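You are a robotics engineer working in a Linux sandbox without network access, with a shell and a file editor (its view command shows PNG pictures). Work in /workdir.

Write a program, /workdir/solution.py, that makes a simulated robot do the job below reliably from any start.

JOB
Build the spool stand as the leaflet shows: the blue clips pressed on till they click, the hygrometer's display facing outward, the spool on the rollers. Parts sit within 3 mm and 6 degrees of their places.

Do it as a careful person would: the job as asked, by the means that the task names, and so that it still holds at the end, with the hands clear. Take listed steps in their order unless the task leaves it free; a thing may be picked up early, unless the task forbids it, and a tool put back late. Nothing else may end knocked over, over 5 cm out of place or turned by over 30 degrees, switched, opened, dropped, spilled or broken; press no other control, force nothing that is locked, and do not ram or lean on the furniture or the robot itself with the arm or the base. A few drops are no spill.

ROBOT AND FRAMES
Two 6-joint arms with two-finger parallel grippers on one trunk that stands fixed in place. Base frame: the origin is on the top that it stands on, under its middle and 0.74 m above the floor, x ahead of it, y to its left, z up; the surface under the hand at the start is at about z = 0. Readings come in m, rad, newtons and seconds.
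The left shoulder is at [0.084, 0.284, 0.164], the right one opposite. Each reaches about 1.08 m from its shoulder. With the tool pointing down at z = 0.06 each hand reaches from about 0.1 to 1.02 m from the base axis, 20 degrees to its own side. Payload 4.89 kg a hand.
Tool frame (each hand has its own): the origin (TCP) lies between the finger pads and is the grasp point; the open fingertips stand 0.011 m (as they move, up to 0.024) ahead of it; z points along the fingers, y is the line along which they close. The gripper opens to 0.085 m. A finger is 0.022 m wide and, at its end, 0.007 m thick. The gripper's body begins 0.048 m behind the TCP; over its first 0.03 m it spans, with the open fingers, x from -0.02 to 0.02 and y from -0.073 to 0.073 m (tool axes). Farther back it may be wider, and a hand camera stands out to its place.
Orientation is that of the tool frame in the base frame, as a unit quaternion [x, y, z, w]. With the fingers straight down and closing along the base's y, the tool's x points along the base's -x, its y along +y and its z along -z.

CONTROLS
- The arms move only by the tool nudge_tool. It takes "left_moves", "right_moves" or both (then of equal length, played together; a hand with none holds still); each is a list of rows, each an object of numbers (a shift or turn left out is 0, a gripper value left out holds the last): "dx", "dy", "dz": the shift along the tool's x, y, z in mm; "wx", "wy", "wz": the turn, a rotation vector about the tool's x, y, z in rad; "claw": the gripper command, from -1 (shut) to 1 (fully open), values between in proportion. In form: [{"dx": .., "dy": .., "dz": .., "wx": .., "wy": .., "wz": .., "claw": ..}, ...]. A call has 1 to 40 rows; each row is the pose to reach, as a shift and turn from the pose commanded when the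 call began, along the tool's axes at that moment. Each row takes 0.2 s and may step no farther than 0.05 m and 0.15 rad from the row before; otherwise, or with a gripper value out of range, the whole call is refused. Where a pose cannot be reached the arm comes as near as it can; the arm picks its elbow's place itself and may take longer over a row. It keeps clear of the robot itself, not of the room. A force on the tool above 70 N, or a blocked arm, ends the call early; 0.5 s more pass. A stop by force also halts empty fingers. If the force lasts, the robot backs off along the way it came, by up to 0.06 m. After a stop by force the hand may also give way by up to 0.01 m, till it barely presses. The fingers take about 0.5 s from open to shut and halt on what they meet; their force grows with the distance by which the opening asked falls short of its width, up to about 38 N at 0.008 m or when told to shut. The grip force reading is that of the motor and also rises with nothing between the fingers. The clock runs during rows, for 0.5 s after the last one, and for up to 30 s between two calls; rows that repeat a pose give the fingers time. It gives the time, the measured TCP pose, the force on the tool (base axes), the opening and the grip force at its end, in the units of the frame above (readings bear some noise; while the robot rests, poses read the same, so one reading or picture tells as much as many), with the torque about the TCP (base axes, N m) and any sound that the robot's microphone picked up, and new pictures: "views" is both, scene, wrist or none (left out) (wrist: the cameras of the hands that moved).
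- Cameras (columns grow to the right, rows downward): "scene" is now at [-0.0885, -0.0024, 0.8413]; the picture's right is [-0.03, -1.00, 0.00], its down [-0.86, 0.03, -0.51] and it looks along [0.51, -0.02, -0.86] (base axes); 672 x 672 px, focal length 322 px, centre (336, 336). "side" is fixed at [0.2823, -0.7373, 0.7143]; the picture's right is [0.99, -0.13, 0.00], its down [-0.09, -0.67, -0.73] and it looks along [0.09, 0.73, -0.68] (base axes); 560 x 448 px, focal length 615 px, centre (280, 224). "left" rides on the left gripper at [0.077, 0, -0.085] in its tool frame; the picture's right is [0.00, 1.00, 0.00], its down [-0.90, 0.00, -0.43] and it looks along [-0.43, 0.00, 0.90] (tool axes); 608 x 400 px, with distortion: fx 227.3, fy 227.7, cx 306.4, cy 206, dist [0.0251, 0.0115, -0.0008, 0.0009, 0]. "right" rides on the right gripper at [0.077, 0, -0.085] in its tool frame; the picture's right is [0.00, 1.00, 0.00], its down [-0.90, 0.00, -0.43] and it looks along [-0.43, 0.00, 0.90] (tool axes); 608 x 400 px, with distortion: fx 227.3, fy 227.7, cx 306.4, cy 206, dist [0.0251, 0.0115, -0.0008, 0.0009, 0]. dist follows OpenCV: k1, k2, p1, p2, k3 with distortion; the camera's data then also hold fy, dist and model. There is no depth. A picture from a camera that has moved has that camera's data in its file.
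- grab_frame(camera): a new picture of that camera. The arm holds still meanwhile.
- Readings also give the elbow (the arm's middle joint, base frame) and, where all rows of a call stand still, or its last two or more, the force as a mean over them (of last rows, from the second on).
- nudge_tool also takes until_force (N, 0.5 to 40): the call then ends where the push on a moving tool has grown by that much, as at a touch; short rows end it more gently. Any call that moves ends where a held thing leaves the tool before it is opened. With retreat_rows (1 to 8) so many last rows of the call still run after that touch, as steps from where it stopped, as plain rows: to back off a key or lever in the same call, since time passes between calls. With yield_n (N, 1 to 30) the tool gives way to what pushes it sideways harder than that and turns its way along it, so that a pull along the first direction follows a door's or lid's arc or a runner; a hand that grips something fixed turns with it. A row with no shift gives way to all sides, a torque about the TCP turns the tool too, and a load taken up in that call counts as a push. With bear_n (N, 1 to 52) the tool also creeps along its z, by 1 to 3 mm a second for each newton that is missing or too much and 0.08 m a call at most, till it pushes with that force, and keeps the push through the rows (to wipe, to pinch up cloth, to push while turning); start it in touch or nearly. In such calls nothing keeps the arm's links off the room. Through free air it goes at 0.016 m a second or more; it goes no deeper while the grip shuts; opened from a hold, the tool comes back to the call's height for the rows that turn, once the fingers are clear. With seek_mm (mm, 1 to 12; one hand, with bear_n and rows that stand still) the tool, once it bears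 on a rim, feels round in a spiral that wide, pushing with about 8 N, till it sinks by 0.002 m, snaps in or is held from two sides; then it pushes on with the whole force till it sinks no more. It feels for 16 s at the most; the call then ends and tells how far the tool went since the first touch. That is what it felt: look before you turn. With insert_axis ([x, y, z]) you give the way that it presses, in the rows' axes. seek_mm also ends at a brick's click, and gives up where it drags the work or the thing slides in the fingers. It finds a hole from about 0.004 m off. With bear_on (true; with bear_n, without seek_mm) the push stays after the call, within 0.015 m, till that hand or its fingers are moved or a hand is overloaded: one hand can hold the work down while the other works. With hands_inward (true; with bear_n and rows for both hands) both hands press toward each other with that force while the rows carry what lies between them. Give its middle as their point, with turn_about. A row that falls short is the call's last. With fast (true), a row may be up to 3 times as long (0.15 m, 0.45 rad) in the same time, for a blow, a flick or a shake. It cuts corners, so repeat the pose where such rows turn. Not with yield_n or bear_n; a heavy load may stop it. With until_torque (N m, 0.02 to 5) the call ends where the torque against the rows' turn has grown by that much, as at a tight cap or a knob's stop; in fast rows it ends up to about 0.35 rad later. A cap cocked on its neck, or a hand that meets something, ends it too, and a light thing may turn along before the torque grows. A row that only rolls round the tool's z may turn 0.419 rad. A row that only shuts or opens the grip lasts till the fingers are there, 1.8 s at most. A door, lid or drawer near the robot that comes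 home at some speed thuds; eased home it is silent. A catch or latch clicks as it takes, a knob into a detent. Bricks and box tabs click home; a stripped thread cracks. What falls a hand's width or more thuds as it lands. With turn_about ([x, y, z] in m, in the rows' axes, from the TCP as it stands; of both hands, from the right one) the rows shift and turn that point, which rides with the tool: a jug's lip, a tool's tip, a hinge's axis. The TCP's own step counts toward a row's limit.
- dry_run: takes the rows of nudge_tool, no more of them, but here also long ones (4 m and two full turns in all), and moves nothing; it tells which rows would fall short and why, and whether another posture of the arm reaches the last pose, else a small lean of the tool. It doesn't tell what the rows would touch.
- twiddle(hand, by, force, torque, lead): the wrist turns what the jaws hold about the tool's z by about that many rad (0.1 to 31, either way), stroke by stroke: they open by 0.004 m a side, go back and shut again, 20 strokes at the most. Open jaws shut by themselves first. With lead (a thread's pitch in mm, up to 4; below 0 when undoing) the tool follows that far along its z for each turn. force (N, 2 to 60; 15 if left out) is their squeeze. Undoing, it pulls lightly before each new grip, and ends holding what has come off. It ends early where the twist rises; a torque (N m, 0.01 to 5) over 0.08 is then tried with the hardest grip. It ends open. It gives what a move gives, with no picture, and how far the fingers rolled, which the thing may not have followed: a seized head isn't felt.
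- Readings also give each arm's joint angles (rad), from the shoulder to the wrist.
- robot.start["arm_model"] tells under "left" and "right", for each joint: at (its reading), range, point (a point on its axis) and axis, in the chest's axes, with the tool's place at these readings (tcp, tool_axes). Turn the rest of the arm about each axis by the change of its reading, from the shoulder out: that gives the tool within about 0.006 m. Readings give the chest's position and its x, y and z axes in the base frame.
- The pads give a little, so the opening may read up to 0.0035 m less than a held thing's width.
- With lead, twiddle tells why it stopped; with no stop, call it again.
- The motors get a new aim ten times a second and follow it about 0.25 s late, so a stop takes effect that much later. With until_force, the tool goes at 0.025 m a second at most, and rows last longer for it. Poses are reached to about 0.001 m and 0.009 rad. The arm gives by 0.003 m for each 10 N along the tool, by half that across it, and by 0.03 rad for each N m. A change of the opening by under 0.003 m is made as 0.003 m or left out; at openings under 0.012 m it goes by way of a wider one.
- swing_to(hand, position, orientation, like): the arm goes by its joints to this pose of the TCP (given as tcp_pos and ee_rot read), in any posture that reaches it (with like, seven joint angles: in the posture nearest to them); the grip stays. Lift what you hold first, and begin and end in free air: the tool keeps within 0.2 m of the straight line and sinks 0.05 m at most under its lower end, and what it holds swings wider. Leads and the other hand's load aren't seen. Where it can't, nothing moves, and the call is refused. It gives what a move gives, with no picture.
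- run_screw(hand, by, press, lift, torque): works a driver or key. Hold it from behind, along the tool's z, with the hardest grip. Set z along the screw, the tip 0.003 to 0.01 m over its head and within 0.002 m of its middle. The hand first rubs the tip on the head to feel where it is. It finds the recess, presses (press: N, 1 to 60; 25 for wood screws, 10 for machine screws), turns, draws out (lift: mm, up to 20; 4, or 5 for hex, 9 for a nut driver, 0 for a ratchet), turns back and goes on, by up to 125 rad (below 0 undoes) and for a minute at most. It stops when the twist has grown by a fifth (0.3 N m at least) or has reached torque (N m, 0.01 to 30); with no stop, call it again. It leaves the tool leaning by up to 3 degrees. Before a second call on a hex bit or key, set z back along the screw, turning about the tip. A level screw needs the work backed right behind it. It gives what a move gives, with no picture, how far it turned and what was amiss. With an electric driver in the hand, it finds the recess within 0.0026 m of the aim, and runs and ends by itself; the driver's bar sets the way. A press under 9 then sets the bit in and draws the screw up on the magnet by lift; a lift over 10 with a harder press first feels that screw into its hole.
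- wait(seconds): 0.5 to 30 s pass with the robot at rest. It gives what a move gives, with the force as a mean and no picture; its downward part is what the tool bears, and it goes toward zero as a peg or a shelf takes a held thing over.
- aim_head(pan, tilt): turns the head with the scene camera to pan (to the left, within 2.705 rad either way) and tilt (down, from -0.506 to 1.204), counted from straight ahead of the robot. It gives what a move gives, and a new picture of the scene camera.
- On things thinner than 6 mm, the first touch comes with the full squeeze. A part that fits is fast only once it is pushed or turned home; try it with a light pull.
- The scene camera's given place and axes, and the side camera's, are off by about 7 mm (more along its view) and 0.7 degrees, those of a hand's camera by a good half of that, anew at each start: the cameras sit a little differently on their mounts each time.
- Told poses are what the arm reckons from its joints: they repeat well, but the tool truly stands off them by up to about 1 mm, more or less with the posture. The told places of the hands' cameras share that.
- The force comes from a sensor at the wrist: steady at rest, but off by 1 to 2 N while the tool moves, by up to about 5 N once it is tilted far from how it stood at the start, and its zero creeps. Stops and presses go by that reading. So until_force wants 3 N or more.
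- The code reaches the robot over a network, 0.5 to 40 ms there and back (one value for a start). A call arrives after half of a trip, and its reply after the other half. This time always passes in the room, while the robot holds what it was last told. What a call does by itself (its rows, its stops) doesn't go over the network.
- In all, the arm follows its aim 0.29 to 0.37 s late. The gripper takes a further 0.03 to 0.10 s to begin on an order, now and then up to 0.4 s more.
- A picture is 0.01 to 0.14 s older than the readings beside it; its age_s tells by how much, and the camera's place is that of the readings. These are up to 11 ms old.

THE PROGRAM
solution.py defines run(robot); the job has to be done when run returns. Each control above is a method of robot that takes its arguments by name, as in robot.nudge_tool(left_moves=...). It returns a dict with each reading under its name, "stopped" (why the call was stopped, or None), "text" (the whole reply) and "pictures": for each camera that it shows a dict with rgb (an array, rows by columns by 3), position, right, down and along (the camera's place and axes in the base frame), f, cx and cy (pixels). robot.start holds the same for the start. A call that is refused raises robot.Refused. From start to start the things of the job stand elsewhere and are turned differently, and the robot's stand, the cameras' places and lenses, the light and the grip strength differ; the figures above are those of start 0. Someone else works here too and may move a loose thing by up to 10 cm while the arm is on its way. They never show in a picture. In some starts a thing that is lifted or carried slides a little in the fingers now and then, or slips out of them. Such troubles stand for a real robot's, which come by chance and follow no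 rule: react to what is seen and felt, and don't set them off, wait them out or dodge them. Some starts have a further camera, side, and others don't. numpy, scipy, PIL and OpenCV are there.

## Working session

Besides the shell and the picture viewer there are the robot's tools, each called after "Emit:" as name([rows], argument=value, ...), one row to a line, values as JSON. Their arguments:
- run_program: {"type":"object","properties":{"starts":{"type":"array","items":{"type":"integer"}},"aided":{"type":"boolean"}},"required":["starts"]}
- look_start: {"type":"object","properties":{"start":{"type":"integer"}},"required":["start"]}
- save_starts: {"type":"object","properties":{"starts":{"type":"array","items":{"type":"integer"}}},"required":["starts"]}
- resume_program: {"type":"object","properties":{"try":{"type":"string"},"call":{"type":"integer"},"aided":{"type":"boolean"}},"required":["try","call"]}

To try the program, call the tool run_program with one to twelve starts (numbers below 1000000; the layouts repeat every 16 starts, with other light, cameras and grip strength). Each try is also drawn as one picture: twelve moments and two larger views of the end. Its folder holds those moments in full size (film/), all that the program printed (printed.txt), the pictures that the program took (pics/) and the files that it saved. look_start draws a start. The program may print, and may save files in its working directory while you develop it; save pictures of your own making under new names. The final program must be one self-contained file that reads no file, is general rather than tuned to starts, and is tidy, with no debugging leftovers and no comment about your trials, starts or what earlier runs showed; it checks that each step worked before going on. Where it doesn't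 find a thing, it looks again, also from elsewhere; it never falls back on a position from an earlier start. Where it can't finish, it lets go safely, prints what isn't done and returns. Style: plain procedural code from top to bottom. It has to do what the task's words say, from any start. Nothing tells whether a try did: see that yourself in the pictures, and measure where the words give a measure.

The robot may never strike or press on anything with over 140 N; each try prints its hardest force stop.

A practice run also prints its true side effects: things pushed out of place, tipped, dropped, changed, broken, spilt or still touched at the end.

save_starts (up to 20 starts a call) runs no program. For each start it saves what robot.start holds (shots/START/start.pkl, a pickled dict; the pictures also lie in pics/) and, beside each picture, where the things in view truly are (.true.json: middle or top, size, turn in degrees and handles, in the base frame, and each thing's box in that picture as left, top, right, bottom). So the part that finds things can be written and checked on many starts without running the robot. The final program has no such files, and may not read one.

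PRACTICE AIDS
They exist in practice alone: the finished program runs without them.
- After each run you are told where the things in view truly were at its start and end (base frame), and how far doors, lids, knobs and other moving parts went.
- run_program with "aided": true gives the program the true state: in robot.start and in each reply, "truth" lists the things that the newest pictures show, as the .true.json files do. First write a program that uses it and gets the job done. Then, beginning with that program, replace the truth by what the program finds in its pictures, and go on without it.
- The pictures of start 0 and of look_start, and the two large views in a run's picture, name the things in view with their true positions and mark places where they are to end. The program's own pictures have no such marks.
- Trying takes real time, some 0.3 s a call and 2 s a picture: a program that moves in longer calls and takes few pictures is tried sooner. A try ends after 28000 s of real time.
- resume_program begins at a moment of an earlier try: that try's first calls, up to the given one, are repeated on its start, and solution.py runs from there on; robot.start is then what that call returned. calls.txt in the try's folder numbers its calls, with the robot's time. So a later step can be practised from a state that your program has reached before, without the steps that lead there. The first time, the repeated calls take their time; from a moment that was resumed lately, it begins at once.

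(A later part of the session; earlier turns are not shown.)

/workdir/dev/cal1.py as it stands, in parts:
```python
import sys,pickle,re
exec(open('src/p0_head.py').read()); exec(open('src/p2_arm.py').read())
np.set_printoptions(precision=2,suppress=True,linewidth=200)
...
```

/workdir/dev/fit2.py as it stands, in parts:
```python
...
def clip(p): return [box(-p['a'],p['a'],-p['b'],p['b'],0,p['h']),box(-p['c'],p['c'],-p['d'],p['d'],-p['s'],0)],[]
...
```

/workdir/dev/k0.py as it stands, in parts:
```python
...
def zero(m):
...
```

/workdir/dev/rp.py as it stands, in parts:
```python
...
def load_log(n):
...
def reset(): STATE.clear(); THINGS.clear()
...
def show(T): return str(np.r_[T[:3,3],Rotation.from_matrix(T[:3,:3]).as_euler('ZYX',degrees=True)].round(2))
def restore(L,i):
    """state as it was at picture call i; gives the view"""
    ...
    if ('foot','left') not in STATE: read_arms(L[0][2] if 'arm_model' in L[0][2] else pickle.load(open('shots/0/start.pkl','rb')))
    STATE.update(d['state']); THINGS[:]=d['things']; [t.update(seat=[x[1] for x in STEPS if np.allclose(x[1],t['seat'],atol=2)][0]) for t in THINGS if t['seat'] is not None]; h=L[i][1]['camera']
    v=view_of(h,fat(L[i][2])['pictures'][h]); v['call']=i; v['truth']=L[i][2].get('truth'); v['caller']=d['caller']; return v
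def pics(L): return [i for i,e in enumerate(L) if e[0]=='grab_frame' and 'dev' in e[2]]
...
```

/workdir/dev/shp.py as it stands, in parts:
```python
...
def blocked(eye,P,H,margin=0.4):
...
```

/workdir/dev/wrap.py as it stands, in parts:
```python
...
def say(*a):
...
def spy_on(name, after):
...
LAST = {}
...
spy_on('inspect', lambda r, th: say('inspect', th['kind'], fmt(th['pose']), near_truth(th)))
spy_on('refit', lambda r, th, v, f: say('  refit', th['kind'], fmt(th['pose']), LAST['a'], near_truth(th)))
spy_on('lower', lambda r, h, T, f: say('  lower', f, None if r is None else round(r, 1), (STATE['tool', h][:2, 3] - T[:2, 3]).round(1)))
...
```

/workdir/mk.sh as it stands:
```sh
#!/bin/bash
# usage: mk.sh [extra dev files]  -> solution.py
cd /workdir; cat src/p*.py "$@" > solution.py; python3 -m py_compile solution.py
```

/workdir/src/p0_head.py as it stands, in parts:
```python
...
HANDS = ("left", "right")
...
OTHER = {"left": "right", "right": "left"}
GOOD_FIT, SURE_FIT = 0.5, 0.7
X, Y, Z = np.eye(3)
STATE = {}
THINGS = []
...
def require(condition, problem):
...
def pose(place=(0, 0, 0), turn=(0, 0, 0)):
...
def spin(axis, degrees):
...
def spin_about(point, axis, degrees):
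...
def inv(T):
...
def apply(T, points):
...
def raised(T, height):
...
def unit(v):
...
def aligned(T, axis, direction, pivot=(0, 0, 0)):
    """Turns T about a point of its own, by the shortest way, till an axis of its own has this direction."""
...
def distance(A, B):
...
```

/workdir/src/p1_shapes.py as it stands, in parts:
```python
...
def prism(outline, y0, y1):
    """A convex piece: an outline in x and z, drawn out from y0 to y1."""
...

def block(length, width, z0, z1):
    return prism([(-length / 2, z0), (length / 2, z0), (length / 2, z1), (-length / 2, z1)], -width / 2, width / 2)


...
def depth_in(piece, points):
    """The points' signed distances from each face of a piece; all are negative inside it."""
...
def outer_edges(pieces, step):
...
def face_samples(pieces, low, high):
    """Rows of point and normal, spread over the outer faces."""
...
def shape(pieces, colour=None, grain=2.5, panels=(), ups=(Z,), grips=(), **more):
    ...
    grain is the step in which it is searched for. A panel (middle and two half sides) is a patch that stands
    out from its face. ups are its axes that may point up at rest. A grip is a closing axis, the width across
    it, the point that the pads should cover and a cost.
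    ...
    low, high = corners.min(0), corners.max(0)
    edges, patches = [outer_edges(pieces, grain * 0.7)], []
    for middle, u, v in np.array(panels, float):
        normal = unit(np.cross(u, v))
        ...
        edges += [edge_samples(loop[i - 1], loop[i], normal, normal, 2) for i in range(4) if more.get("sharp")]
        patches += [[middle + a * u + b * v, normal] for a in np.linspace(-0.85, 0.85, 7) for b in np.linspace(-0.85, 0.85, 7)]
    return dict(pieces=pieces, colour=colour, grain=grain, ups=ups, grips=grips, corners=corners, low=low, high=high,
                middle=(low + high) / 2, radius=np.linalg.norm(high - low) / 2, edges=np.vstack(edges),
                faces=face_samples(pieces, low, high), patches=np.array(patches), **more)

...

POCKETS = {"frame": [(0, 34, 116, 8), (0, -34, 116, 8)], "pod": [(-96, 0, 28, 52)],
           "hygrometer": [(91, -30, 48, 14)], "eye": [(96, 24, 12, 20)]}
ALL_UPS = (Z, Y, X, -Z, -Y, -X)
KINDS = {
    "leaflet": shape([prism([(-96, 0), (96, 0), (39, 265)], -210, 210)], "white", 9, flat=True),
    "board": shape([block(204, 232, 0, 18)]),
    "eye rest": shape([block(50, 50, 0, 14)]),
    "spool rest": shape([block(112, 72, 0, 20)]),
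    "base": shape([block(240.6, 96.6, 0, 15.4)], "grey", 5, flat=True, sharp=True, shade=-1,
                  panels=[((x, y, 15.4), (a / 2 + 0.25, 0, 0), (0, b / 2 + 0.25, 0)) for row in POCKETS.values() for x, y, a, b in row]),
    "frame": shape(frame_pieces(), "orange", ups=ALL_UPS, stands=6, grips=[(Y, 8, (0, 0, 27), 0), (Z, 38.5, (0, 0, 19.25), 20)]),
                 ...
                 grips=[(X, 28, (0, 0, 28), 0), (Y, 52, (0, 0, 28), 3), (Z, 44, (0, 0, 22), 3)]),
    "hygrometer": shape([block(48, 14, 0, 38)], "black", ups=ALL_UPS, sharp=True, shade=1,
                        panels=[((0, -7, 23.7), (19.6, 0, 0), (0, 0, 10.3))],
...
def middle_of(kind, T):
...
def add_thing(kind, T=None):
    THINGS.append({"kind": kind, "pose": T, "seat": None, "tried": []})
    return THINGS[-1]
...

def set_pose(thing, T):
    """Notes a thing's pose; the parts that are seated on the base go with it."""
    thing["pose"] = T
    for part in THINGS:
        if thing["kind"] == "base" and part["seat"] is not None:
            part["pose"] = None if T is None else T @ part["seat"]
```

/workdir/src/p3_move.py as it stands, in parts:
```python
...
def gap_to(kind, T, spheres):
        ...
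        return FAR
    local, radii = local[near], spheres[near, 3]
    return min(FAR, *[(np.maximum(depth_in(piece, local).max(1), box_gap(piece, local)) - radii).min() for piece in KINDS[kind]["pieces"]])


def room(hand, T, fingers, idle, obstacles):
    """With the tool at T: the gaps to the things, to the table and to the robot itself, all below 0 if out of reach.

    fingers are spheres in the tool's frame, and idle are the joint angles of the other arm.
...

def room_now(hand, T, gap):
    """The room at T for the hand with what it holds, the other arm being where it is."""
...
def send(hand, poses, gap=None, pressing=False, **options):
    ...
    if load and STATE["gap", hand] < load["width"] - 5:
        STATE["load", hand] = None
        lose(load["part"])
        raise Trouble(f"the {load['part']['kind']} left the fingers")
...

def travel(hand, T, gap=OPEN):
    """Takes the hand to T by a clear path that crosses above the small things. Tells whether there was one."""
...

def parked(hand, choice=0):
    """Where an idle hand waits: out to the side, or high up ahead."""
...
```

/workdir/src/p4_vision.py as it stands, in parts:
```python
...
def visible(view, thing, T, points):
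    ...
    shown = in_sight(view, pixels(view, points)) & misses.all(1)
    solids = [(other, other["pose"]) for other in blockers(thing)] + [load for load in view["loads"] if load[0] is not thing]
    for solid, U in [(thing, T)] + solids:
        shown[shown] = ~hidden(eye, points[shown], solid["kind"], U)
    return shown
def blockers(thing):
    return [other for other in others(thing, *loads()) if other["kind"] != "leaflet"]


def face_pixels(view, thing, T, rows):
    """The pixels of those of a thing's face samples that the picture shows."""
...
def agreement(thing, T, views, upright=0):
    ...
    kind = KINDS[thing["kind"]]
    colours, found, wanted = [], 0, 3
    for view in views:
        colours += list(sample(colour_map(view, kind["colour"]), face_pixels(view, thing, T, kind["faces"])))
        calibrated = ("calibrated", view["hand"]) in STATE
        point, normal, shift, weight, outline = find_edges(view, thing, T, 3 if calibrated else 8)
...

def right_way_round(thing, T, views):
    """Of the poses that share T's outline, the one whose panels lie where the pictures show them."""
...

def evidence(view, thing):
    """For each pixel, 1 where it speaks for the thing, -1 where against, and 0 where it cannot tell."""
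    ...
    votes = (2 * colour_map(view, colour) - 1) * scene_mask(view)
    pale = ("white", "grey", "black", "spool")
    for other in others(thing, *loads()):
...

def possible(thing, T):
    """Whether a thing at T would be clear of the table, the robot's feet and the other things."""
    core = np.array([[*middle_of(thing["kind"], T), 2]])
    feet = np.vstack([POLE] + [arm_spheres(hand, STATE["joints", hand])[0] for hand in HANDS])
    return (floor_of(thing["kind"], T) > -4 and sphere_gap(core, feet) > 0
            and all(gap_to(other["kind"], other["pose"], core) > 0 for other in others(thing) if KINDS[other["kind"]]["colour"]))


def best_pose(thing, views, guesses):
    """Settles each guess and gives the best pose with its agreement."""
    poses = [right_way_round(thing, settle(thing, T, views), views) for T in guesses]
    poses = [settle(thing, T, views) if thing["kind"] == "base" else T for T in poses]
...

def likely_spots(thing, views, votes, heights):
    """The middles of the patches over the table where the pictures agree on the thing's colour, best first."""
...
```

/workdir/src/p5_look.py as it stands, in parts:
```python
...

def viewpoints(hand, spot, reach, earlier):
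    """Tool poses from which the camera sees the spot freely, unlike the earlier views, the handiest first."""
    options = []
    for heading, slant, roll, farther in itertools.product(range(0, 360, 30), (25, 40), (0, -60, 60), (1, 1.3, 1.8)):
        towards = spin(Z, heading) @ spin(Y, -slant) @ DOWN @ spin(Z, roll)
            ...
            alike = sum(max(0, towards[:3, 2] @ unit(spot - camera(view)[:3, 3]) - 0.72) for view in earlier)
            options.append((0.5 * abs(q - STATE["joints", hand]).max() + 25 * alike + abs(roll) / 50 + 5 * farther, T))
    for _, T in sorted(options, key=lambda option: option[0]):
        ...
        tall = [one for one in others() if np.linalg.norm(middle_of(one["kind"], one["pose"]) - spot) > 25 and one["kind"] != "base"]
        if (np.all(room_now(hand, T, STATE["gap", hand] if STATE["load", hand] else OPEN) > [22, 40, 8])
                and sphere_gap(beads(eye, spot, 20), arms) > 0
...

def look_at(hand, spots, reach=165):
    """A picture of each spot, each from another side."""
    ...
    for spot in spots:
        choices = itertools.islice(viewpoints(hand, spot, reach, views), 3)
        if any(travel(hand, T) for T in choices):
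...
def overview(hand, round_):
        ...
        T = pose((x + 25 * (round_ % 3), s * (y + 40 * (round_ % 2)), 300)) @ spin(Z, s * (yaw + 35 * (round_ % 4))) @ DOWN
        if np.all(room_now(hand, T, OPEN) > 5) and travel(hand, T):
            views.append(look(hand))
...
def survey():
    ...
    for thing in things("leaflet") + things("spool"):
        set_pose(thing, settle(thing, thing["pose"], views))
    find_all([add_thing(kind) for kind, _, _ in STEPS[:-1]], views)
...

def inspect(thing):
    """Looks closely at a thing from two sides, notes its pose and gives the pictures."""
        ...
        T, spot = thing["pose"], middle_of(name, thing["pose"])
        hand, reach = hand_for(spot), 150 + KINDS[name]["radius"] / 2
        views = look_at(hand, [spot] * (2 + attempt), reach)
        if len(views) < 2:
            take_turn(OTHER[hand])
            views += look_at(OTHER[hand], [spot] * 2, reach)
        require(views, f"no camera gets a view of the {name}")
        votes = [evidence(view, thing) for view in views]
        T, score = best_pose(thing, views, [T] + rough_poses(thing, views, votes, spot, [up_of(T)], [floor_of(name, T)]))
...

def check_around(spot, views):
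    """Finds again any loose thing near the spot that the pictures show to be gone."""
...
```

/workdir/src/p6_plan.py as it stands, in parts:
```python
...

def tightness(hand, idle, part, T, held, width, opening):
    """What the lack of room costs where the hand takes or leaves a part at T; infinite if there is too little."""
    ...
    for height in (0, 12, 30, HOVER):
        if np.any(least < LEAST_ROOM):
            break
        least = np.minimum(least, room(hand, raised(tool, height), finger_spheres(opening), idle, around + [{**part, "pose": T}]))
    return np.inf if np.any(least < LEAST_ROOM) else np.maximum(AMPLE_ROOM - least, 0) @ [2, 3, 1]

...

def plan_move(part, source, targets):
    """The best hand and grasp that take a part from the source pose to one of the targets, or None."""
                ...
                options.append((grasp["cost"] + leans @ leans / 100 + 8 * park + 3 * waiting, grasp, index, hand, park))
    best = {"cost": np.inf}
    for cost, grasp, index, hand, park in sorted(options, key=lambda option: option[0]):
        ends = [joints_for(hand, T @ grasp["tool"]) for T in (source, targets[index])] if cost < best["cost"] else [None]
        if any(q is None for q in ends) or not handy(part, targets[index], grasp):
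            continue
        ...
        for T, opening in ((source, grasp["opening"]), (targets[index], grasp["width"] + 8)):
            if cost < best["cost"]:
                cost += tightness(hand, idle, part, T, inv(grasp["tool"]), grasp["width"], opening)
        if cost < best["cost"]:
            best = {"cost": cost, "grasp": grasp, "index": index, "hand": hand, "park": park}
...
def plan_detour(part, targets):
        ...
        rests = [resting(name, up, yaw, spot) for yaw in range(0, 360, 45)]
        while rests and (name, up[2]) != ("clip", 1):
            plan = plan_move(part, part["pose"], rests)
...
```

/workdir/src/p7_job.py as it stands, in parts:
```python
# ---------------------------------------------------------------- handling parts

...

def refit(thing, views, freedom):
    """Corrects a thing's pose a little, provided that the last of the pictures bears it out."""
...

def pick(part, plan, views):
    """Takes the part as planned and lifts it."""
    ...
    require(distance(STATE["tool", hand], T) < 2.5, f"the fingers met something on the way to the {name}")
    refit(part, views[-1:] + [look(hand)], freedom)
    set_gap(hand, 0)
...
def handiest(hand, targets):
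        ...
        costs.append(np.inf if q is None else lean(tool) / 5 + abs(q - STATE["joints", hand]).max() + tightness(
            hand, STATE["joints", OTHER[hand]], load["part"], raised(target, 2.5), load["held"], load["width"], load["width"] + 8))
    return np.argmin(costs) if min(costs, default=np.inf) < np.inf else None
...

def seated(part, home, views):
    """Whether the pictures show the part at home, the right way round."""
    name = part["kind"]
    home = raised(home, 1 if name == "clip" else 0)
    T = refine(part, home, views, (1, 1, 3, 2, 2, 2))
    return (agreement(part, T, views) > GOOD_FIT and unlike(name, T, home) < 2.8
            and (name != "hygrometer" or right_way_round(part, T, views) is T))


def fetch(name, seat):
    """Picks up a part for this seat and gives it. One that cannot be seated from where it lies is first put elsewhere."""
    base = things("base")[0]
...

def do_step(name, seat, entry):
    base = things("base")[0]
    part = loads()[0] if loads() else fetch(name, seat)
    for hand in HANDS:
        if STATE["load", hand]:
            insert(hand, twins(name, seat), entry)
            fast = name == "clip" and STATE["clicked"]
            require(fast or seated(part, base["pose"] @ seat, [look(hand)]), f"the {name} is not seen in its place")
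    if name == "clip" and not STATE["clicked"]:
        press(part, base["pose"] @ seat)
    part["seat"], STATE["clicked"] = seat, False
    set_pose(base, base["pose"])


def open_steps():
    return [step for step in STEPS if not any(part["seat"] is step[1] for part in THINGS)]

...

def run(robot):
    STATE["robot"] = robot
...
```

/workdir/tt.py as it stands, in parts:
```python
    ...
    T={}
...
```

```bash
cd /workdir; cat > dev/t2.py <<'E'
exec(open('/workdir/dev/rp.py').read())
import warnings; warnings.simplefilter('ignore')
K=KINDS['hygrometer']; out={'front':[],'back':[],'top':[]}
for r in ['018_start3','018_start0','019_start1','019_start2','019_start4','019_start5']:
    L=load_log('runs/'+r); P=pics(L); reset(); restore(L,P[0]); last=None
    cal=L[P[-1]][2]['dev']['state']
    for i in P:
        t=[t for t in L[i][2].get('truth',[]) if 'hygrom' in t['name']]
        if not t or t[0]['tilt']!=0 or t[0]['centre'][2]>0.03: continue
        v=restore(L,i); h=v['hand']; STATE['mount',h]=cal['mount',h]; STATE['offset',h]=cal['offset',h]
        T=pose(1000*np.array(t[0]['centre'])-19*Z)@spin(Z,t[0]['yaw']); th={'kind':'hygrometer'}
        THINGS[:]=[x for x in THINGS if x['kind']!='hygrometer']
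        if np.linalg.norm(camera(v)[:3,3]-T[:3,3])>260: continue
        for nm,U in (('front',T),('back',T@spin(Z,180)),('top',T@pose((0,-23.7*0.3,31))@spin(X,-90)@np.diag([1,1,.3,1]))):
            pts=apply(U,K['patches'][:,0]); n=unit(U[:3,:3]@-Y); c=unit(camera(v)[:3,3]-pts.mean(0))@n
            ok=visible(v,th,T,pts+0.5*n)
            if c>0.15 and ok.sum()>30: out[nm].append([c,*np.median(sample(v['tones'],pixels(v,pts[ok])),axis=0)])
for nm,a in out.items():
    a=np.array(a); print(nm,len(a))
    for lo,hi in ((.15,.3),(.3,.45),(.45,.6),(.6,.75),(.75,1.01)):
        b=a[(a[:,0]>=lo)&(a[:,0]<hi)]
        if len(b): print('  ',lo,len(b),'min',b[:,1:].min(0),'med',np.median(b[:,1:],0),'max',b[:,1:].max(0))
E
python3 dev/t2.py
```

```text
front 38
   0.15 6 min [-0.1   0.03 -0.38] med [-0.08  0.05 -0.17] max [-0.04  0.09  0.03]
   0.3 18 min [-0.17  0.07 -0.43] med [-0.12  0.09 -0.19] max [-0.1   0.14  0.14]
   0.45 4 min [-0.18  0.1  -0.2 ] med [-0.17  0.13  0.06] max [-0.15  0.14  0.18]
   0.6 5 min [-0.19  0.13 -0.21] med [-0.18  0.13 -0.15] max [-0.18  0.15  0.08]
   0.75 5 min [-0.2   0.12 -0.42] med [-0.18  0.13 -0.23] max [-0.18  0.15 -0.1 ]
back 22
   0.15 14 min [-0.18  0.02 -1.31] med [-0.08  0.19 -0.99] max [ 0.    0.3  -0.68]
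   0.3 4 min [ 0.   -0.03 -1.51] med [ 0.01  0.01 -1.38] max [ 0.05  0.03 -1.22]
   0.45 1 min [ 0.01 -0.02 -1.69] med [ 0.01 -0.02 -1.69] max [ 0.01 -0.02 -1.69]
   0.6 1 min [-0.1   0.28 -1.34] med [-0.1   0.28 -1.34] max [-0.1   0.28 -1.34]
   0.75 2 min [-0.12  0.3  -1.5 ] med [-0.12  0.3  -1.37] max [-0.12  0.31 -1.24]
top 83
   0.15 4 min [-0.22  0.23 -1.03] med [-0.16  0.26 -0.85] max [-0.14  0.43 -0.5 ]
   0.3 5 min [-0.16  0.27 -1.3 ] med [-0.15  0.28 -1.03] max [-0.13  0.3  -0.36]
   0.45 6 min [-0.16  0.26 -1.16] med [-0.13  0.27 -1.08] max [-0.13  0.3  -0.82]
   0.6 27 min [-0.18  0.2  -1.23] med [-0.16  0.29 -1.07] max [-0.08  0.32 -0.9 ]
   0.75 41 min [-0.18  0.19 -1.52] med [-0.15  0.29 -1.11] max [-0.08  0.31 -0.82]
```

```bash
cd /workdir; python3 - <<'E'
def sub(p,a,b,n=1):
    s=open(p).read(); assert s.count(a)>=1,(p,a); open(p,'w').write(s.replace(a,b) if n==0 else s.replace(a,b,n))
def cut(p,a,b,new):
    s=open(p).read(); i=s.index(a); j=s.index(b,i) if b else len(s); open(p,'w').write(s[:i]+new+s[j:])
p='src/p1_shapes.py'
sub(p,'''    edges, patches = [outer_edges(pieces, grain * 0.7)], []
''','''    edges, faces, patches = [outer_edges(pieces, grain * 0.7)], face_samples(pieces, low, high), []
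''')
sub(p,'''for b in np.linspace(-0.85, 0.85, 7)]
''','''for b in np.linspace(-0.85, 0.85, 7)]
        if more.get("display"):
            faces = faces[np.any(abs(faces[:, 0] - middle) > abs(u + v) + 0.5, axis=1)]
''')
sub(p,"faces=face_samples(pieces, low, high), patches","faces=faces, patches")
sub(p,'"black", ups=ALL_UPS, sharp=True, shade=1,','"black", ups=ALL_UPS, sharp=True, display=True,')
sub(p,'''    out from its face. ups''','''    out from its face: a lighter or darker shade, or a display. ups''')
sub(p,'''def set_pose(thing, T):
    """Notes a thing's pose; the parts that are seated on the base go with it."""
    thing["pose"] = T
    for part in THINGS:
        if thing["kind"] == "base" and part["seat"] is not None:
            part["pose"] = None if T is None else T @ part["seat"]
''','''def riders(thing):
    """The parts that are seated on a thing."""
    return [part for part in THINGS if thing["kind"] == "base" and part["seat"] is not None]


def set_pose(thing, T):
    thing["pose"] = T
    for part in riders(thing):
        part["pose"] = None if T is None else T @ part["seat"]
''')
sub(p,'"seat": None, "tried": []})','"seat": None, "tried": [], "fell": False})')

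p='src/p3_move.py'
cut(p,'def room_now','# ------','''def grip_spheres(gap, kind=None, held=None):
    """Spheres in the tool's frame for the fingers and the part that they hold."""
    if kind is None:
        return finger_spheres(gap)
    points = KINDS[kind]["edges"][::4, 0]
    return np.vstack([finger_spheres(gap), moved(held, np.column_stack([points, np.ones(len(points))]))])


def as_things_are(hand, gap):
    """The last three arguments of room for the hand with what it holds, the other arm being where it is."""
    load = STATE["load", hand]
    spheres = grip_spheres(STATE["gap", hand], load["part"]["kind"], load["held"]) if load else grip_spheres(gap)
    return spheres, STATE["joints", OTHER[hand]], others(load and load["part"])


def room_now(hand, T, gap=OPEN):
    return room(hand, T, *as_things_are(hand, gap))


''')
sub(p,'''        STATE["load", hand] = None
        lose(''','''        STATE["load", hand], load["part"]["fell"] = None, True
        lose(''')
cut(p,'def travel','def parked','''def clear_ways(hand, A, B, *setting):
    """The paths from A to B that keep clear of everything and cross above the small things."""
    need = np.minimum(np.minimum(room(hand, A, *setting), room(hand, B, *setting)) - 1, [12, 10, 6])
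    above = np.maximum(need, [need[0], 80 if distance(A, B) > 60 else 0, need[2]])
    for rise, crossing, descent in ways_to(hand, A, B):
        if (all(np.all(room(hand, T, *setting) >= above) for T in crossing[2:-2][::-1])
                and all(np.all(room(hand, T, *setting) >= need) for T in rise + crossing[:2] + crossing[2:][-2:] + descent)):
            yield rise + crossing + descent


def travel(hand, T, gap=OPEN):
    """Takes the hand to T by a clear path. Tells whether there was one."""
    for way in clear_ways(hand, STATE["aim", hand], T, *as_things_are(hand, gap)):
        if reachable(hand, way):
            require(follow(hand, way, None if STATE["load", hand] else gap), f"the {hand} hand was held up on its way")
            return True
    return False


''')

p='src/p4_vision.py'
sub(p,'''                  "grey":''','''                  "display": np.minimum((light + 0.62) * 4, (-0.04 - red) * 10),
                  "grey":''')
sub(p,'''    solids = [(other, other["pose"]) for other in blockers(thing)] + [load for load in view["loads"] if load[0] is not thing]
    for solid, U in [(thing, T)] + solids:
''','''    solids = [(other, other["pose"]) for other in blockers(thing)] + [(part, T @ part["seat"]) for part in riders(thing)]
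    for solid, U in [(thing, T)] + solids + [load for load in view["loads"] if load[0] is not thing]:
''')
sub(p,'others(thing, *loads()) if other["kind"] != "leaflet"]','others(thing, *loads(), *riders(thing)) if other["kind"] != "leaflet"]')
cut(p,'def face_pixels','# -------','''def face_pixels(view, thing, T, rows, facing=0.25):
    """The pixels of those of a thing's face samples that the picture shows, and not too much aslant."""
    points, normals = apply(T, rows[:, 0]), rows[:, 1] @ T[:3, :3].T
    points = points[np.sum(unit(camera(view)[:3, 3] - points) * normals, 1) > facing]
    return pixels(view, points[visible(view, thing, T, points)])


''')
sub(p,'''    colours, found, wanted = [], 0, 3
''','''    colours, found, wanted = [], 0, 3
    facing = 0.5 if kind["colour"] == "black" else 0.25  # Seen aslant, black faces mirror their surroundings.
''')
sub(p,'face_pixels(view, thing, T, kind["faces"])))\n        calibrated','face_pixels(view, thing, T, kind["faces"], facing)))\n        calibrated')
cut(p,'def right_way_round','def evidence','''def panel_votes(thing, T, view):
    """For each visible point of the panels of a thing at T, from -1 to 1, whether it looks like a panel."""
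    kind = KINDS[thing["kind"]]
    patches = face_pixels(view, thing, T, kind["patches"], 0.3)
    if kind.get("display"):
        return 2 * sample(colour_map(view, "display"), patches) - 1
    red = kind["shade"] * np.log(view["rgb"][..., 0] + 4)
    body = sample(red, face_pixels(view, thing, T, kind["faces"]))
    return np.clip((sample(red, patches) - np.percentile(body, 35)) / 0.3 - 1, -1, 1) if len(body) > 10 else np.zeros(0)


def right_way_round(thing, T, views):
    """Of the poses that share T's outline, the one whose panels lie where the pictures show them."""
    kind = KINDS[thing["kind"]]
    if not len(kind["patches"]):
        return T
    choices = [T] + [T @ spin_about(kind["middle"], axis, 180) for axis in (Z, Y, X)]
    choices = [U for U in choices if thing["fell"] or U[2, 2] > -0.5]
    return max(choices, key=lambda U: sum(panel_votes(thing, U, view).sum() for view in views) + 6 * (U is T))


def levelled(thing, T, views, reaches):
    """Fits the pose of a thing that lies flat, on the table or on something else."""
    name = thing["kind"]
    T = aligned(T, up_of(T), Z, KINDS[name]["middle"])
    on_table = floor_of(name, T) < 2.5
    T = raised(T, -floor_of(name, T)) if on_table else T
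    return refine(thing, T, views, (8, 8, 0.05 if on_table else 3, 0.01, 0.01, 10), reaches)


def settle(thing, T, views):
    """Fits a rough pose to the pictures. Gives the poses that may be right, each with its likelihood."""
    name = thing["kind"]
    if KINDS[name].get("flat"):
        T = refine(thing, T, views, (15, 15, 0.01, 0.01, 0.01, 15), (8, 5, 3, 2, 1.5))
        return [(refine(thing, right_way_round(thing, T, views), views, (5, 5, 0.01, 0.01, 0.01, 5)), 1)]
    U = top_up(name, refine(thing, T, views, (15, 15, 8, 10, 10, 15), (8, 5, 3, 2)))
    U = top_up(name, refine(thing, U, views, (5, 5, 5, 8, 8, 8), (3, 2)))
    poses = [(levelled(thing, U, views, (3, 2, 1.5)), 1), (levelled(thing, T, views, (3, 3, 3, 2, 1.5)), 0.97)]
    if U[2, :3] @ up_of(U) < np.cos(np.radians(3 + 130 / KINDS[name]["radius"])):
        outline = moved(U, grip_spheres(0, name, np.eye(4))[len(finger_spheres(0)):])
        poses += [(U, 0.9)] if any(gap_to(other["kind"], other["pose"], outline) < 2 for other in others(thing)) else []
    return [(right_way_round(thing, U, views), likelihood) for U, likelihood in poses]


''')
sub(p,'''    pale = ("white",''','''    if colour == "black":
        votes[(votes < 0) & ((view["tones"][..., 2] < -0.3) | (colour_map(view, "display") > 0.9))] *= 0.3
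    pale = ("white",''')
cut(p,'    poses = [right_way_round(thing, settle','def likely_spots','''    fits = [(U, likelihood * possible(thing, U) * agreement(thing, U, views)) for T in guesses for U, likelihood in settle(thing, T, views)]
    return max(fits, key=lambda fit: fit[1])


''')
# outline spheres as a helper of their own
sub(p,'outline = moved(U, grip_spheres(0, name, np.eye(4))[len(finger_spheres(0)):])','outline = moved(U, edge_spheres(name))')
p='src/p3_move.py'
cut(p,'def grip_spheres','def as_things_are','''def edge_spheres(kind):
    points = KINDS[kind]["edges"][::3, 0]
    return np.column_stack([points, np.ones(len(points))])


def grip_spheres(gap, kind, held):
    """Spheres in the tool's frame for the fingers and the part that they hold."""
    return np.vstack([finger_spheres(gap), moved(held, edge_spheres(kind))])


''')
sub(p,'if load else grip_spheres(gap)','if load else finger_spheres(gap)')

p='src/p5_look.py'
sub(p,'def viewpoints(hand, spot, reach, earlier):','def viewpoints(hand, spot, reach, earlier, side):')
sub(p,'unlike the earlier views, the handiest first."""','unlike the earlier views, the best first.\n\n    side is the direction from which the spot is best seen, or zero.\n    """')
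sub(p,'range(0, 360, 30), (25, 40), (0','range(0, 360, 30), (25, 40, 52), (0')
sub(p,'''            options.append((0.5 * abs(q - STATE["joints", hand]).max() + 25 * alike + abs(roll) / 50 + 5 * farther, T))''',
'''            effort = 0.5 * abs(q - STATE["joints", hand]).max() + abs(slant - 33) / 12 + abs(roll) / 50 + 5 * farther
            options.append((effort + 25 * alike + 12 * towards[:3, 2] @ side, T))''')
sub(p,'room_now(hand, T, STATE["gap", hand] if STATE["load", hand] else OPEN)','room_now(hand, T)')
sub(p,'room_now(hand, T, OPEN)','room_now(hand, T)')
sub(p,'def look_at(hand, spots, reach=165):','def look_at(hand, spots, reach, side=np.zeros(3)):')
sub(p,'viewpoints(hand, spot, reach, views)','viewpoints(hand, spot, reach, views, side)')
sub(p,'set_pose(thing, settle(thing, thing["pose"], views))','set_pose(thing, best_pose(thing, views, [thing["pose"]])[0])')
sub(p,'''        hand, reach = hand_for(spot), 150 + KINDS[name]["radius"] / 2
        views = look_at(hand, [spot] * (2 + attempt), reach)
        if len(views) < 2:
            take_turn(OTHER[hand])
            views += look_at(OTHER[hand], [spot] * 2, reach)
        require(views, f"no camera gets a view of the {name}")
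''','''        views = close_views(name, T, 2 + attempt)
''')
sub(p,'def inspect(thing):','''def close_views(name, T, count):
    """Pictures of a thing at T from near by and from several sides; of a display, from the front."""
    spot, reach = middle_of(name, T), 150 + KINDS[name]["radius"] / 2
    side = -T[:3, 1] * [1, 1, 0] * KINDS[name].get("display", 0)
    hand = hand_for(spot)
    views = look_at(hand, [spot] * count, reach, side)
    if len(views) < 2 and not loads():
        take_turn(OTHER[hand])
        views += look_at(OTHER[hand], [spot] * 2, reach, side)
    require(views, f"no camera gets a view of the {name}")
    return views


def inspect(thing):''')

p='src/p6_plan.py'
sub(p,'''def tightness(hand, idle, part, T, held, width, opening):''','''def tightness(hand, idle, part, T, held, width, opening, slack=0):''')
sub(p,'if np.any(least < LEAST_ROOM):','if np.any(least < LEAST_ROOM - slack):')
sub(p,'np.inf if np.any(least < LEAST_ROOM) else','np.inf if np.any(least < LEAST_ROOM - slack) else')
sub(p,'def plan_move(','''def connected(hand, park, part, grasp, source, target):
    """Whether the hand has a clear way to the part at the source pose, and on with it to the target."""
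    start, idle = parked(hand) if park else STATE["aim", hand], joints_for(OTHER[hand], parked(OTHER[hand], park))
    first, second = raised(source @ grasp["tool"], HOVER), raised(target @ grasp["tool"], 35)
    loaded = grip_spheres(grasp["width"], part["kind"], inv(grasp["tool"]))
    return (next(clear_ways(hand, start, first, finger_spheres(grasp["opening"]), idle, others(part) + [{**part, "pose": source}]), None) is not None
            and next(clear_ways(hand, first, second, loaded, idle, others(part)), None) is not None)


def plan_move(''')
sub(p,'''    best = {"cost": np.inf}
''','''    best, blocked = {"cost": np.inf}, []
''')
sub(p,'''        if any(q is None for q in ends) or not handy''','''        if any(q is None for q in ends) or blocked.count((hand, park)) > 5 or not handy''')
sub(p,'''        if cost < best["cost"]:
            best = {"cost": cost, "grasp": grasp, "index": index, "hand": hand, "park": park}
''','''        if cost < best["cost"] and connected(hand, park, part, grasp, source, targets[index]):
            best = {"cost": cost, "grasp": grasp, "index": index, "hand": hand, "park": park}
        elif cost < best["cost"]:
            blocked.append((hand, park))
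''')
sub(p,'''while rests and (name, up[2]) != ("clip", 1):''','''while rests and up[2] != -1 and (name, up[2]) != ("clip", 1):''')

p='src/p7_job.py'
cut(p,'def refit(','def pick','''def refit(thing, views, freedom, least=0.35):
    """Corrects a thing's pose a little, provided that the last of the pictures bears it out."""
    T = refine(thing, thing["pose"], views, freedom, (3, 2, 1.5, 1.5))
    require(agreement(thing, T, views[-1:]) > least, f"the {thing['kind']} is not where it was")
    set_pose(thing, T)


''')
sub(p,'refit(part, views[-1:] + [look(hand)], freedom)','refit(part, views[-1:] + [look(hand)], freedom, 0.15)')
sub(p,'load["width"], load["width"] + 8))','load["width"], load["width"] + 8, 1.2))')
cut(p,'def seated','def fetch','''def seated(part, home, views):
    """Whether the pictures show the part at home, a display facing outward."""
    name = part["kind"]
    home = raised(home, 1 if name == "clip" else 0)
    T = refine(part, home, views, (1, 1, 3, 2, 2, 2))
    if KINDS[name].get("display") and (right_way_round(part, T, views) is not T or sum(panel_votes(part, T, view).sum() for view in views) < 10):
        return False
    return agreement(part, T, views) > GOOD_FIT and unlike(name, T, home) < 2.8


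''')
cut(p,'def do_step','def open_steps','''def do_step(name, seat, entry):
    base = things("base")[0]
    part = loads()[0] if loads() else fetch(name, seat)
    for hand in HANDS:
        if STATE["load", hand]:
            insert(hand, twins(name, seat), entry)
            home = base["pose"] @ seat
            views = close_views(name, home, 2) if KINDS[name].get("display") else [look(hand)]
            require(name == "clip" and STATE["clicked"] or seated(part, home, views), f"the {name} is not seen in its place")
    if name == "clip" and not STATE["clicked"]:
        press(part, base["pose"] @ seat)
    part["seat"], STATE["clicked"] = seat, False
    set_pose(base, base["pose"])


''')
cut(p,'def run(',None,'''def review():
    """Looks at the stand from all round, and opens the steps again whose parts are gone from their places."""
    base = things("base")[0]
    spots = [apply(base["pose"], (x, 0, 40)) for x in (-40, 40, -40, 40)]
    views = look_at(hand_for(base["pose"][:3, 3]), spots, 250)
    if not views or is_gone(base, views):
        inspect(base)
    else:
        for part in riders(base):
            if is_gone(part, views) and not seated(part, part["pose"], close_views(part["kind"], part["pose"], 3)):
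                lose(part)
    return not open_steps()


def build():
    """Takes the open steps in their order, and after a trouble gets back to a known state and goes on."""
    upset = False
    for _ in range(len(STEPS) + MOST_TROUBLES):
        try:
            if upset:
                recover()
            upset = False
            if open_steps():
                do_step(*open_steps()[0])
            elif review():
                return
        except Trouble as problem:
            print("Trying again:", problem)
            upset = True


def let_go(hand):
    """Puts down what the hand holds, on a bare spot if it can, else on whatever lies below it."""
    try:
        put_away(hand)
    except Trouble:
        if STATE["load", hand]:
            part = STATE["load", hand]["part"]
            lower(hand, raised(STATE["aim", hand], -floor_of(part["kind"], part["pose"])), 4)
            release(hand)


def run(robot):
    STATE.clear()
    STATE["robot"] = robot
    read_arms(robot.start)
    for _ in range(3):
        try:
            THINGS.clear()
            survey()
        except Trouble as problem:
            print("Looking again:", problem)
        else:
            build()
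            break
    for hand in sorted(HANDS, key=lambda hand: not STATE["load", hand]):
        try:
            if STATE["load", hand]:
                let_go(hand)
            take_turn(OTHER[hand])
        except Trouble as problem:
            print("Cannot clear the hands:", problem)
    print("Not done: " + ", ".join(name for name, _, _ in open_steps()) if open_steps() else "The spool stand is built.")
''')
sub('src/p0_head.py','GOOD_FIT, SURE_FIT = 0.5, 0.7\n','GOOD_FIT, SURE_FIT = 0.5, 0.7\nMOST_TROUBLES = 20\n')
p='src/p5_look.py'
cut(p,'def check_around',None,'''def is_gone(thing, views):
    """Whether the pictures show the thing's place without the thing."""
    faces, T = KINDS[thing["kind"]]["faces"], thing["pose"]
    showing = [view for view in views if len(face_pixels(view, thing, T, faces)) > 0.15 * len(faces)]
    return bool(showing) and agreement(thing, refine(thing, T, showing, (2, 2, 1, 0.01, 0.01, 3), (5, 3, 2)), showing) < 0.25


def check_around(spot, views):
    """Finds again any loose thing near the spot that the pictures show to be gone."""
    for thing in others(*loads()):
        loose = KINDS[thing["kind"]]["colour"] and thing["kind"] != "leaflet" and thing["seat"] is None
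        if loose and gap_to(thing["kind"], thing["pose"], np.array([[*spot, 200]])) < 0 and is_gone(thing, views):
            inspect(thing)


''')
E
sed -i "s/spy_on('refit', lambda r, th, v, f:/spy_on('refit', lambda r, th, *a:/" dev/wrap.py
cat >> dev/wrap.py <<'E'
spy_on('is_gone', lambda r, th, v: (r or th['seat'] is not None) and say('  gone?', th['kind'], r, LAST.get('a')))
E
sed -i "s/THINGS\[:\]=d\['things'\];/THINGS[:]=d['things']; [t.setdefault('fell',False) for t in THINGS];/" dev/rp.py
./mk.sh dev/wrap.py; cat dev/sv.py; for r in 019_start1 019_start2 019_start5; do python3 dev/sv.py runs/$r 2>&1 | tail -18 | cut -c1-150; done
```

```text
exec(open('/workdir/dev/rp.py').read())
import tt
NAMES={'clip':'clip','frame':'frame','roller':'roller','pod':'pod','hygrometer':'hygrom','eye':'filament eye','spool':'sample spool','base':'base','leaflet':'leaflet','board':'board','eye rest':'guide rest','spool rest':'spool rest'}
def err(th,s):
    c=[t for t in tt.truth(s%16) if NAMES[th['kind']] in t['name']]
    if th['pose'] is None: return 'MISSING'
    m=middle_of(th['kind'],th['pose'])
    if not c: return 'no truth '+str(m.round())
    t=min(c,key=lambda t:np.linalg.norm(1000*np.array(t['centre'])-m))
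    return f"{np.linalg.norm((1000*np.array(t['centre'])-m)[:2]):.1f}/{(m[2]-1000*t['centre'][2]):.1f}"
def offline_survey(d,verbose=False):
    reset(); L=load_log(d); read_arms(L[0][2]); it=iter(list(enumerate(L))[1:])
    def nextview():
        for i,(name,kw,r) in it:
            if 'left_tcp_pos' in r: note(r)
            if name=='grab_frame' and kw['camera'] in HANDS:
                v=view_of(kw['camera'],fat(r)['pictures'][kw['camera']]); v['call']=i; ALL.append(v); return v
    g=globals(); g['ALL']=[]
    def ov(h,r):
        if r: raise Trouble('more views wanted')
        return [nextview() for _ in range(5)]
    g['overview']=ov; g['look_at']=lambda h,spots,reach=165:[nextview() for _ in spots]
    g['take_turn']=lambda *a:None; g['set_gap']=lambda *a:None; g['nextview']=nextview
    try: survey()
    except Trouble as e: print('TROUBLE',e)
def spy_best():
    f=best_pose
    def g(th,v,gs):
        r=f(th,v,gs); print('   best',th['kind'],len(v),show(r[0]),round(r[1],2)); return r
    globals()['best_pose']=g
if __name__=='__main__':
  if '-v' in sys.argv: spy_best()
  for d in [a for a in sys.argv[1:] if a!='-v']:
    s=int(d.split('start')[1].strip('/')); t0=time.time(); offline_survey(d)
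    print(d,round(time.time()-t0),[(STATE['mount',h][:3,3].round(1),STATE['offset',h].round(1)) for h in HANDS]); print('   ',' '.join(t['kind'][:4]+':'+err(t,s) for t in THINGS))
runs/019_start1 17 [(array([-0.9, -2.8, -3.1]), array([ 0.1,  0.2, -0. ])), (array([ 2.8,  6.6, -2.4]), array([-0.2, -0.1, -0.4]))]
    leaf:3.2/-0.5 spoo:0.4/-0.2 base:0.3/-0.3 fram:0.4/-0.0 fram:0.4/-0.2 roll:0.3/0.0 roll:0.4/0.4 clip:0.9/-0.2 clip:0.1/-0.2 clip:0.4/-0.3 clip:0.6
runs/019_start2 13 [(array([-1.1, -1.7,  9.6]), array([ 0. , -0.7, -0. ])), (array([1.3, 2.1, 8.9]), array([-0.2, -0.1, -0.3]))]
    leaf:2.1/-0.5 spoo:0.3/-0.6 base:0.6/-0.3 fram:0.5/-0.2 fram:0.2/0.2 roll:0.5/0.0 roll:1.1/0.4 clip:0.8/-0.3 clip:0.9/-0.2 clip:1.1/-0.3 clip:2.6/
runs/019_start5 10 [(array([ 1.5,  1.8, -2.5]), array([ 0.5,  1.3, -0.2])), (array([3.4, 5.8, 1.4]), array([-0.1, -0.1, -1.4]))]
    leaf:3.1/-0.5 spoo:0.4/-0.8 base:0.6/-0.3 fram:0.4/-0.4 fram:0.4/-0.0 roll:0.1/0.4 roll:0.1/-0.5 clip:0.9/-0.3 clip:1.2/-0.2 clip:0.4/-0.2 clip:0.
```

```bash
cd /workdir; sed -i 's/lambda h,spots,reach=165:/lambda h,spots,*a:/' dev/sv.py; python3 dev/sv.py -v runs/019_start1 runs/019_start2 runs/019_start4 runs/019_start5 runs/018_start3 runs/018_start0 2>&1 | grep "best hyg\|best pod\|TROUB"; cat > dev/t3.py <<'E'
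exec(open('/workdir/dev/rp.py').read())
import warnings; warnings.simplefilter('ignore')
for r,cs in (('019_start2',(427,430)),('019_start5',(450,453)),('019_start5',(460,463))):
    L=load_log('runs/'+r); reset(); restore(L,pics(L)[0]); V=[restore(L,i) for i in cs]; th=things('hygrometer')[0]; T=th['pose']; spot=middle_of('hygrometer',T)
    votes=[evidence(v,th) for v in V]
    U,s=best_pose(th,V,[T]+rough_poses(th,V,votes,spot,[Z],[0])); print(show(U),round(s,2),[panel_votes(th,U,v).sum().round() for v in V])
    U,s=best_pose(th,V,rough_poses(th,V,votes,spot,ALL_UPS,[0])); print('  free',show(U),round(s,2))
E
python3 dev/t3.py
```

```text
   best pod 3 [ 195.91 -490.48   -0.    166.64   -0.     -0.  ] 0.77
   best hygrometer 5 [ 302.27  -35.66   -0.   -147.96   -0.      0.  ] 0.26
   best hygrometer 5 [353.95  -7.08  -0.    26.3    0.     0.  ] 0.16
   best hygrometer 5 [ 381.65  -70.25   -0.   -152.93    0.     -0.  ] 0.1
   best hygrometer 5 [ 123.85 -115.16   -0.01 -153.8     0.      0.  ] 0.65
   best pod 5 [ 316.59 -217.27   -0.01 -107.79   -0.     -0.  ] 0.78
   best hygrometer 5 [ 152.83 -180.35   -0.     56.73   -0.      0.  ] 0.75
   best pod 5 [ 254.69 -259.82   -0.     64.12    0.      0.  ] 0.89
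   best hygrometer 5 [ 271.23   -3.52   -0.   -168.32    0.     -0.  ] 0.26
   best hygrometer 5 [ 263.45 -139.2     0.   -177.53    0.      0.  ] 0.74
   best pod 4 [ 210.88 -131.73   -0.    -60.31   -0.     -0.  ] 0.81
   best hygrometer 5 [ 301.37 -400.79   -0.    -79.95   -0.     -0.  ] 0.74
   best pod 5 [ 229.11 -102.13   -0.    121.73   -0.      0.  ] 0.81
   best hygrometer 5 [ 275.38 -335.34   -0.01  146.26    0.     -0.  ] 0.59
   best hygrometer 5 [319.03 -85.17  -0.    92.92   0.     0.  ] 0.52
   best hygrometer 5 [302.89  27.96  -0.    94.86   0.     0.  ] 0.22
   best hygrometer 5 [376.8   18.09   0.   -85.11  -0.     0.  ] 0.29
   best hygrometer 5 [ 335.45  111.3     0.   -175.33    0.     -0.  ] 0.23
TROUBLE more views wanted
[ 153.35 -179.81   -0.     58.51   -0.     -0.  ] 0.86 [np.float32(0.0), np.float32(0.0)]
  free [ 153.35 -179.81   -0.     58.51   -0.     -0.  ] 0.86
[ 301.38 -400.62   -0.    -80.03    0.      0.  ] 0.73 [np.float32(47.0), np.float32(0.0)]
  free [ 301.37 -400.63   -0.    -80.01    0.      0.  ] 0.73
[ 301.07 -400.62   -0.    -80.42   -0.      0.  ] 0.71 [np.float32(44.0), np.float32(0.0)]
  free [ 301.07 -400.62   -0.    -80.42   -0.      0.  ] 0.71
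```

```bash
cd /workdir; python3 - <<'E'
exec(open('/workdir/dev/ed.py').read()) if False else None
open('/workdir/dev/ed.py','w').write('''def sub(p,a,b,n=1):
    p='/workdir/src/'+[f for f in __import__('os').listdir('/workdir/src') if f.startswith(p)][0]
    s=open(p).read(); assert s.count(a)>=1,(p,a); open(p,'w').write(s.replace(a,b) if n==0 else s.replace(a,b,n))
def cut(p,a,b,new):
    p='/workdir/src/'+[f for f in __import__('os').listdir('/workdir/src') if f.startswith(p)][0]
    s=open(p).read(); i=s.index(a); j=s.index(b,i) if b else len(s); open(p,'w').write(s[:i]+new+s[j:])
''')
exec(open('/workdir/dev/ed.py').read())
sub('p1','''def block(length, width, z0, z1):
    return prism([(-length / 2, z0), (length / 2, z0), (length / 2, z1), (-length / 2, z1)], -width / 2, width / 2)
''','''def block(length, width, z0, z1, x=0, y=0):
    return prism([(x - length / 2, z0), (x + length / 2, z0), (x + length / 2, z1), (x - length / 2, z1)], y - width / 2, y + width / 2)
''')
cut('p1','POCKETS = ','ALL_UPS','''POCKETS = [(0, 34, 116.5, 8.5), (0, -34, 116.5, 8.5), (-96, 0, 28.5, 52.5), (91, -30, 48.5, 14.5), (96, 24, 12.5, 20.5)]
''')
sub('p1','''                  panels=[((x, y, 15.4), (a / 2 + 0.25, 0, 0), (0, b / 2 + 0.25, 0)) for row in POCKETS.values() for x, y, a, b in row]),''',
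'''                  panels=[((x, y, 15.4), (a / 2, 0, 0), (0, b / 2, 0)) for x, y, a, b in POCKETS],
                  hollows=[block(a, b, 6, 99, x, y) for x, y, a, b in POCKETS]),''')
cut('p3','    local, radii = local[near]','def room(','''    local, radii = local[near], spheres[near, 3]
    gaps = np.min([np.maximum(depth_in(piece, local).max(1), box_gap(piece, local)) for piece in KINDS[kind]["pieces"]], axis=0)
    gaps = np.max([gaps] + [-depth_in(hollow, local).max(1) for hollow in KINDS[kind].get("hollows", ())], axis=0)
    return min(FAR, (gaps - radii).min())


''')
cut('p4','def possible','def best_pose','''def possible(thing, T):
    """1 if a thing at T would be clear of the table, the robot's feet and the other things, else 0.4."""
    solid = np.vstack([[*middle_of(thing["kind"], T), 6], moved(T, edge_spheres(thing["kind"]))])
    feet = np.vstack([POLE] + [arm_spheres(hand, STATE["joints", hand])[0] for hand in HANDS])
    clear = all(gap_to(other["kind"], other["pose"], solid) > -4.5 for other in others(thing, *riders(thing)) if KINDS[other["kind"]]["colour"])
    return 1 if clear and floor_of(thing["kind"], T) > -4 and sphere_gap(solid[:1], feet) > 4 else 0.4


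''')
E
python3 dev/sv.py -v runs/018_start0 runs/018_start3 2>&1 | cut -c1-200 | grep -v "best clip\|best roll\|best fram"; grep -c . runs/018_start0/dev.txt; head -8 runs/018_start0/dev.txt | cut -c1-150
```

```text
   best leaflet 5 [644.6   16.46  -0.     2.31  -0.    -0.  ] 0.8
   best spool 5 [ 430.9  -337.82   82.36   86.24    0.     -0.  ] 0.72
   best base 5 [431.05 -56.06   0.    91.34   0.    -0.  ] 0.79
TROUBLE more views wanted
runs/018_start0 3 [(array([0., 0., 0.]), array([0., 0., 0.])), (array([0., 0., 0.]), array([0., 0., 0.]))]
    leaf:3.5/-0.5 spoo:3.0/-1.6 base:MISSING
   best leaflet 5 [643.8 -38.3   0.  177.5  -0.    0. ] 0.78
   best spool 5 [ 450.89 -286.93   87.9  -121.39    0.      0.  ] 0.7
   best base 5 [339.68   8.61  -0.   -86.06  -0.     0.  ] 0.92
   best leaflet 10 [638.42 -32.79   0.   177.82  -0.     0.  ] 0.55
   best spool 10 [ 451.24 -284.75   83.96 -123.75    0.     -0.  ] 0.7
   best pod 5 [ 229.11 -102.13   -0.    121.73   -0.      0.  ] 0.81
   best hygrometer 5 [ 275.38 -335.34   -0.01  146.26    0.     -0.  ] 0.59
   best hygrometer 5 [319.03 -85.17  -0.    92.92   0.     0.  ] 0.52
   best hygrometer 5 [302.89  27.96  -0.    94.86   0.     0.  ] 0.22
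   best hygrometer 5 [376.8   18.09   0.   -85.11  -0.     0.  ] 0.29
   best hygrometer 5 [ 335.45  111.3     0.   -175.33    0.     -0.  ] 0.23
   best eye 5 [ 334.11 -248.41    4.83  -14.4     0.      0.  ] 0.66
   best eye 5 [246.23 -88.09   6.17 -53.94   0.     0.  ] 0.02
runs/018_start3 23 [(array([-1.7,  1.1, -2. ]), array([ 0.9,  0.3, -1.1])), (array([ 1.1, -3.4,  0.1]), array([-0. , -0. , -1.1]))]
    leaf:2.6/-0.5 spoo:1.3/-0.0 base:0.5/-0.3 fram:1.3/-2.0 fram:1.3/-1.7 roll:0.5/-0.2 roll:0.7/-1.3 clip:0.2/-0.3 clip:0.6/-0.3 clip:1.3/-0.3 clip:3.0/-0.3 pod:1.1/-0.0 hygr:1.9/-0.0 eye:1.2/-1.2 bo
146
39    best leaflet 5 [644.9  15.   -0.    2.3  -0.   -0. ] 0.81
39    best spool 5 [ 430.8 -337.9   82.6   86.1    0.    -0. ] 0.72
39    best base 5 [430.9 -55.9   0.   91.3   0.   -0. ] 0.79
59 calib right False [0. 0. 0.] [0. 0. 0.] [0. 0. 0.] [430.9 -55.9   0.   91.3   0.   -0. ]
91    best base 4 [487.1 -49.6   0.   98.3  -0.   -0. ] 0.83
110 calib right True [0.62 0.56 6.52] [-0.35 -0.04  0.11] [-0.09  0.1   0.78] [491.2 -53.8   0.   98.3   0.   -0. ]
136 calib left True [-3.59  1.27  1.17] [-0.04  0.31  0.19] [-0.15  0.92  1.97] [491.2 -53.9   0.   98.4  -0.   -0. ]
136    best frame 5 [462.5 205.5   6.6 -90.   -0.    0. ] 0.72
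```

```bash
cd /workdir; python3 - <<'E'
exec(open('/workdir/dev/ed.py').read())
sub('p4','solid) > -4.5 for','solid) > -3.4 for')
sub('p4','[[*middle_of(thing["kind"], T), 6]','[[*middle_of(thing["kind"], T), 5]')
sub('p4','sphere_gap(solid[:1], feet) > 4','sphere_gap(solid[:1], feet) > 0')
E
python3 dev/sv.py -v runs/018_start3 2>&1 | cut -c1-200 | grep "best hyg"; sed -n 1,26p dev/pl.py; ./mk.sh dev/wrap.py
```

```text
   best hygrometer 5 [ 275.38 -335.34   -0.01  146.26    0.     -0.  ] 0.59
   best hygrometer 5 [319.03 -85.17  -0.    92.92   0.     0.  ] 0.52
   best hygrometer 5 [302.89  27.96  -0.    94.86   0.     0.  ] 0.22
   best hygrometer 5 [376.8   18.09   0.   -85.11  -0.     0.  ] 0.29
   best hygrometer 5 [ 335.45  111.3     0.   -175.33    0.     -0.  ] 0.23
exec(open('/workdir/dev/rp.py').read())
import tt
def setup(s):
    reset(); st=pickle.load(open(f'shots/{s}/start.pkl','rb')); read_arms(st)
    for h in HANDS: STATE['tool',h]=STATE['aim',h]=parked(h); STATE['joints',h]=joints_for(h,parked(h))
    N={'clip':'clip','frame':'frame','roller':'roller','pod':'pod','hygrometer':'hygrom','eye':'filament eye','spool':'sample spool','base':'base','leaflet':'leaflet'}
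    for t in tt.truth(s):
        for k,n in N.items():
            if n in t['name']:
                c=1000*np.array(t['centre']); yaw=t['yaw']+(90 if k in('leaflet','eye') else 0)
                T=resting(k,KINDS[k]['ups'][0],yaw,c,KINDS[k].get('stands',0))
                if k=='roller': T=resting(k,Z,yaw+90 if t['size'][0]>t['size'][1] else yaw,c,14)
                if not any(distance(T,o['pose'])<3 for o in things(k)): add_thing(k,T)
    add_rests()
if __name__=='__main__':
  for s in map(int,sys.argv[1:]):
    setup(s); base=things('base')[0]; out=[]; t0=time.time()
    for name,seat,entry in STEPS:
        loose=[p for p in things(name) if p['seat'] is None]
        if not loose: out.append(name+':none'); continue
        part=min(loose,key=lambda p:distance(p['pose'],base['pose']@seat)); homes=[base['pose']@o for o in twins(name,seat)]
        p=plan_move(part,part['pose'],homes); tag=''
        if p is None: p,rest=plan_detour(part,homes); tag='DETOUR'
        out.append(f"{name[:3]}:{tag}"+(f"{p['hand'][0]}{p['park'] or ''}/{p['cost']:.0f}/{lean(part['pose']@p['grasp']['tool']):.0f}" if p else 'FAIL'))
        part['seat']=seat; set_pose(base,base['pose'])
    print(s,round(time.time()-t0),' '.join(out),flush=True)
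```

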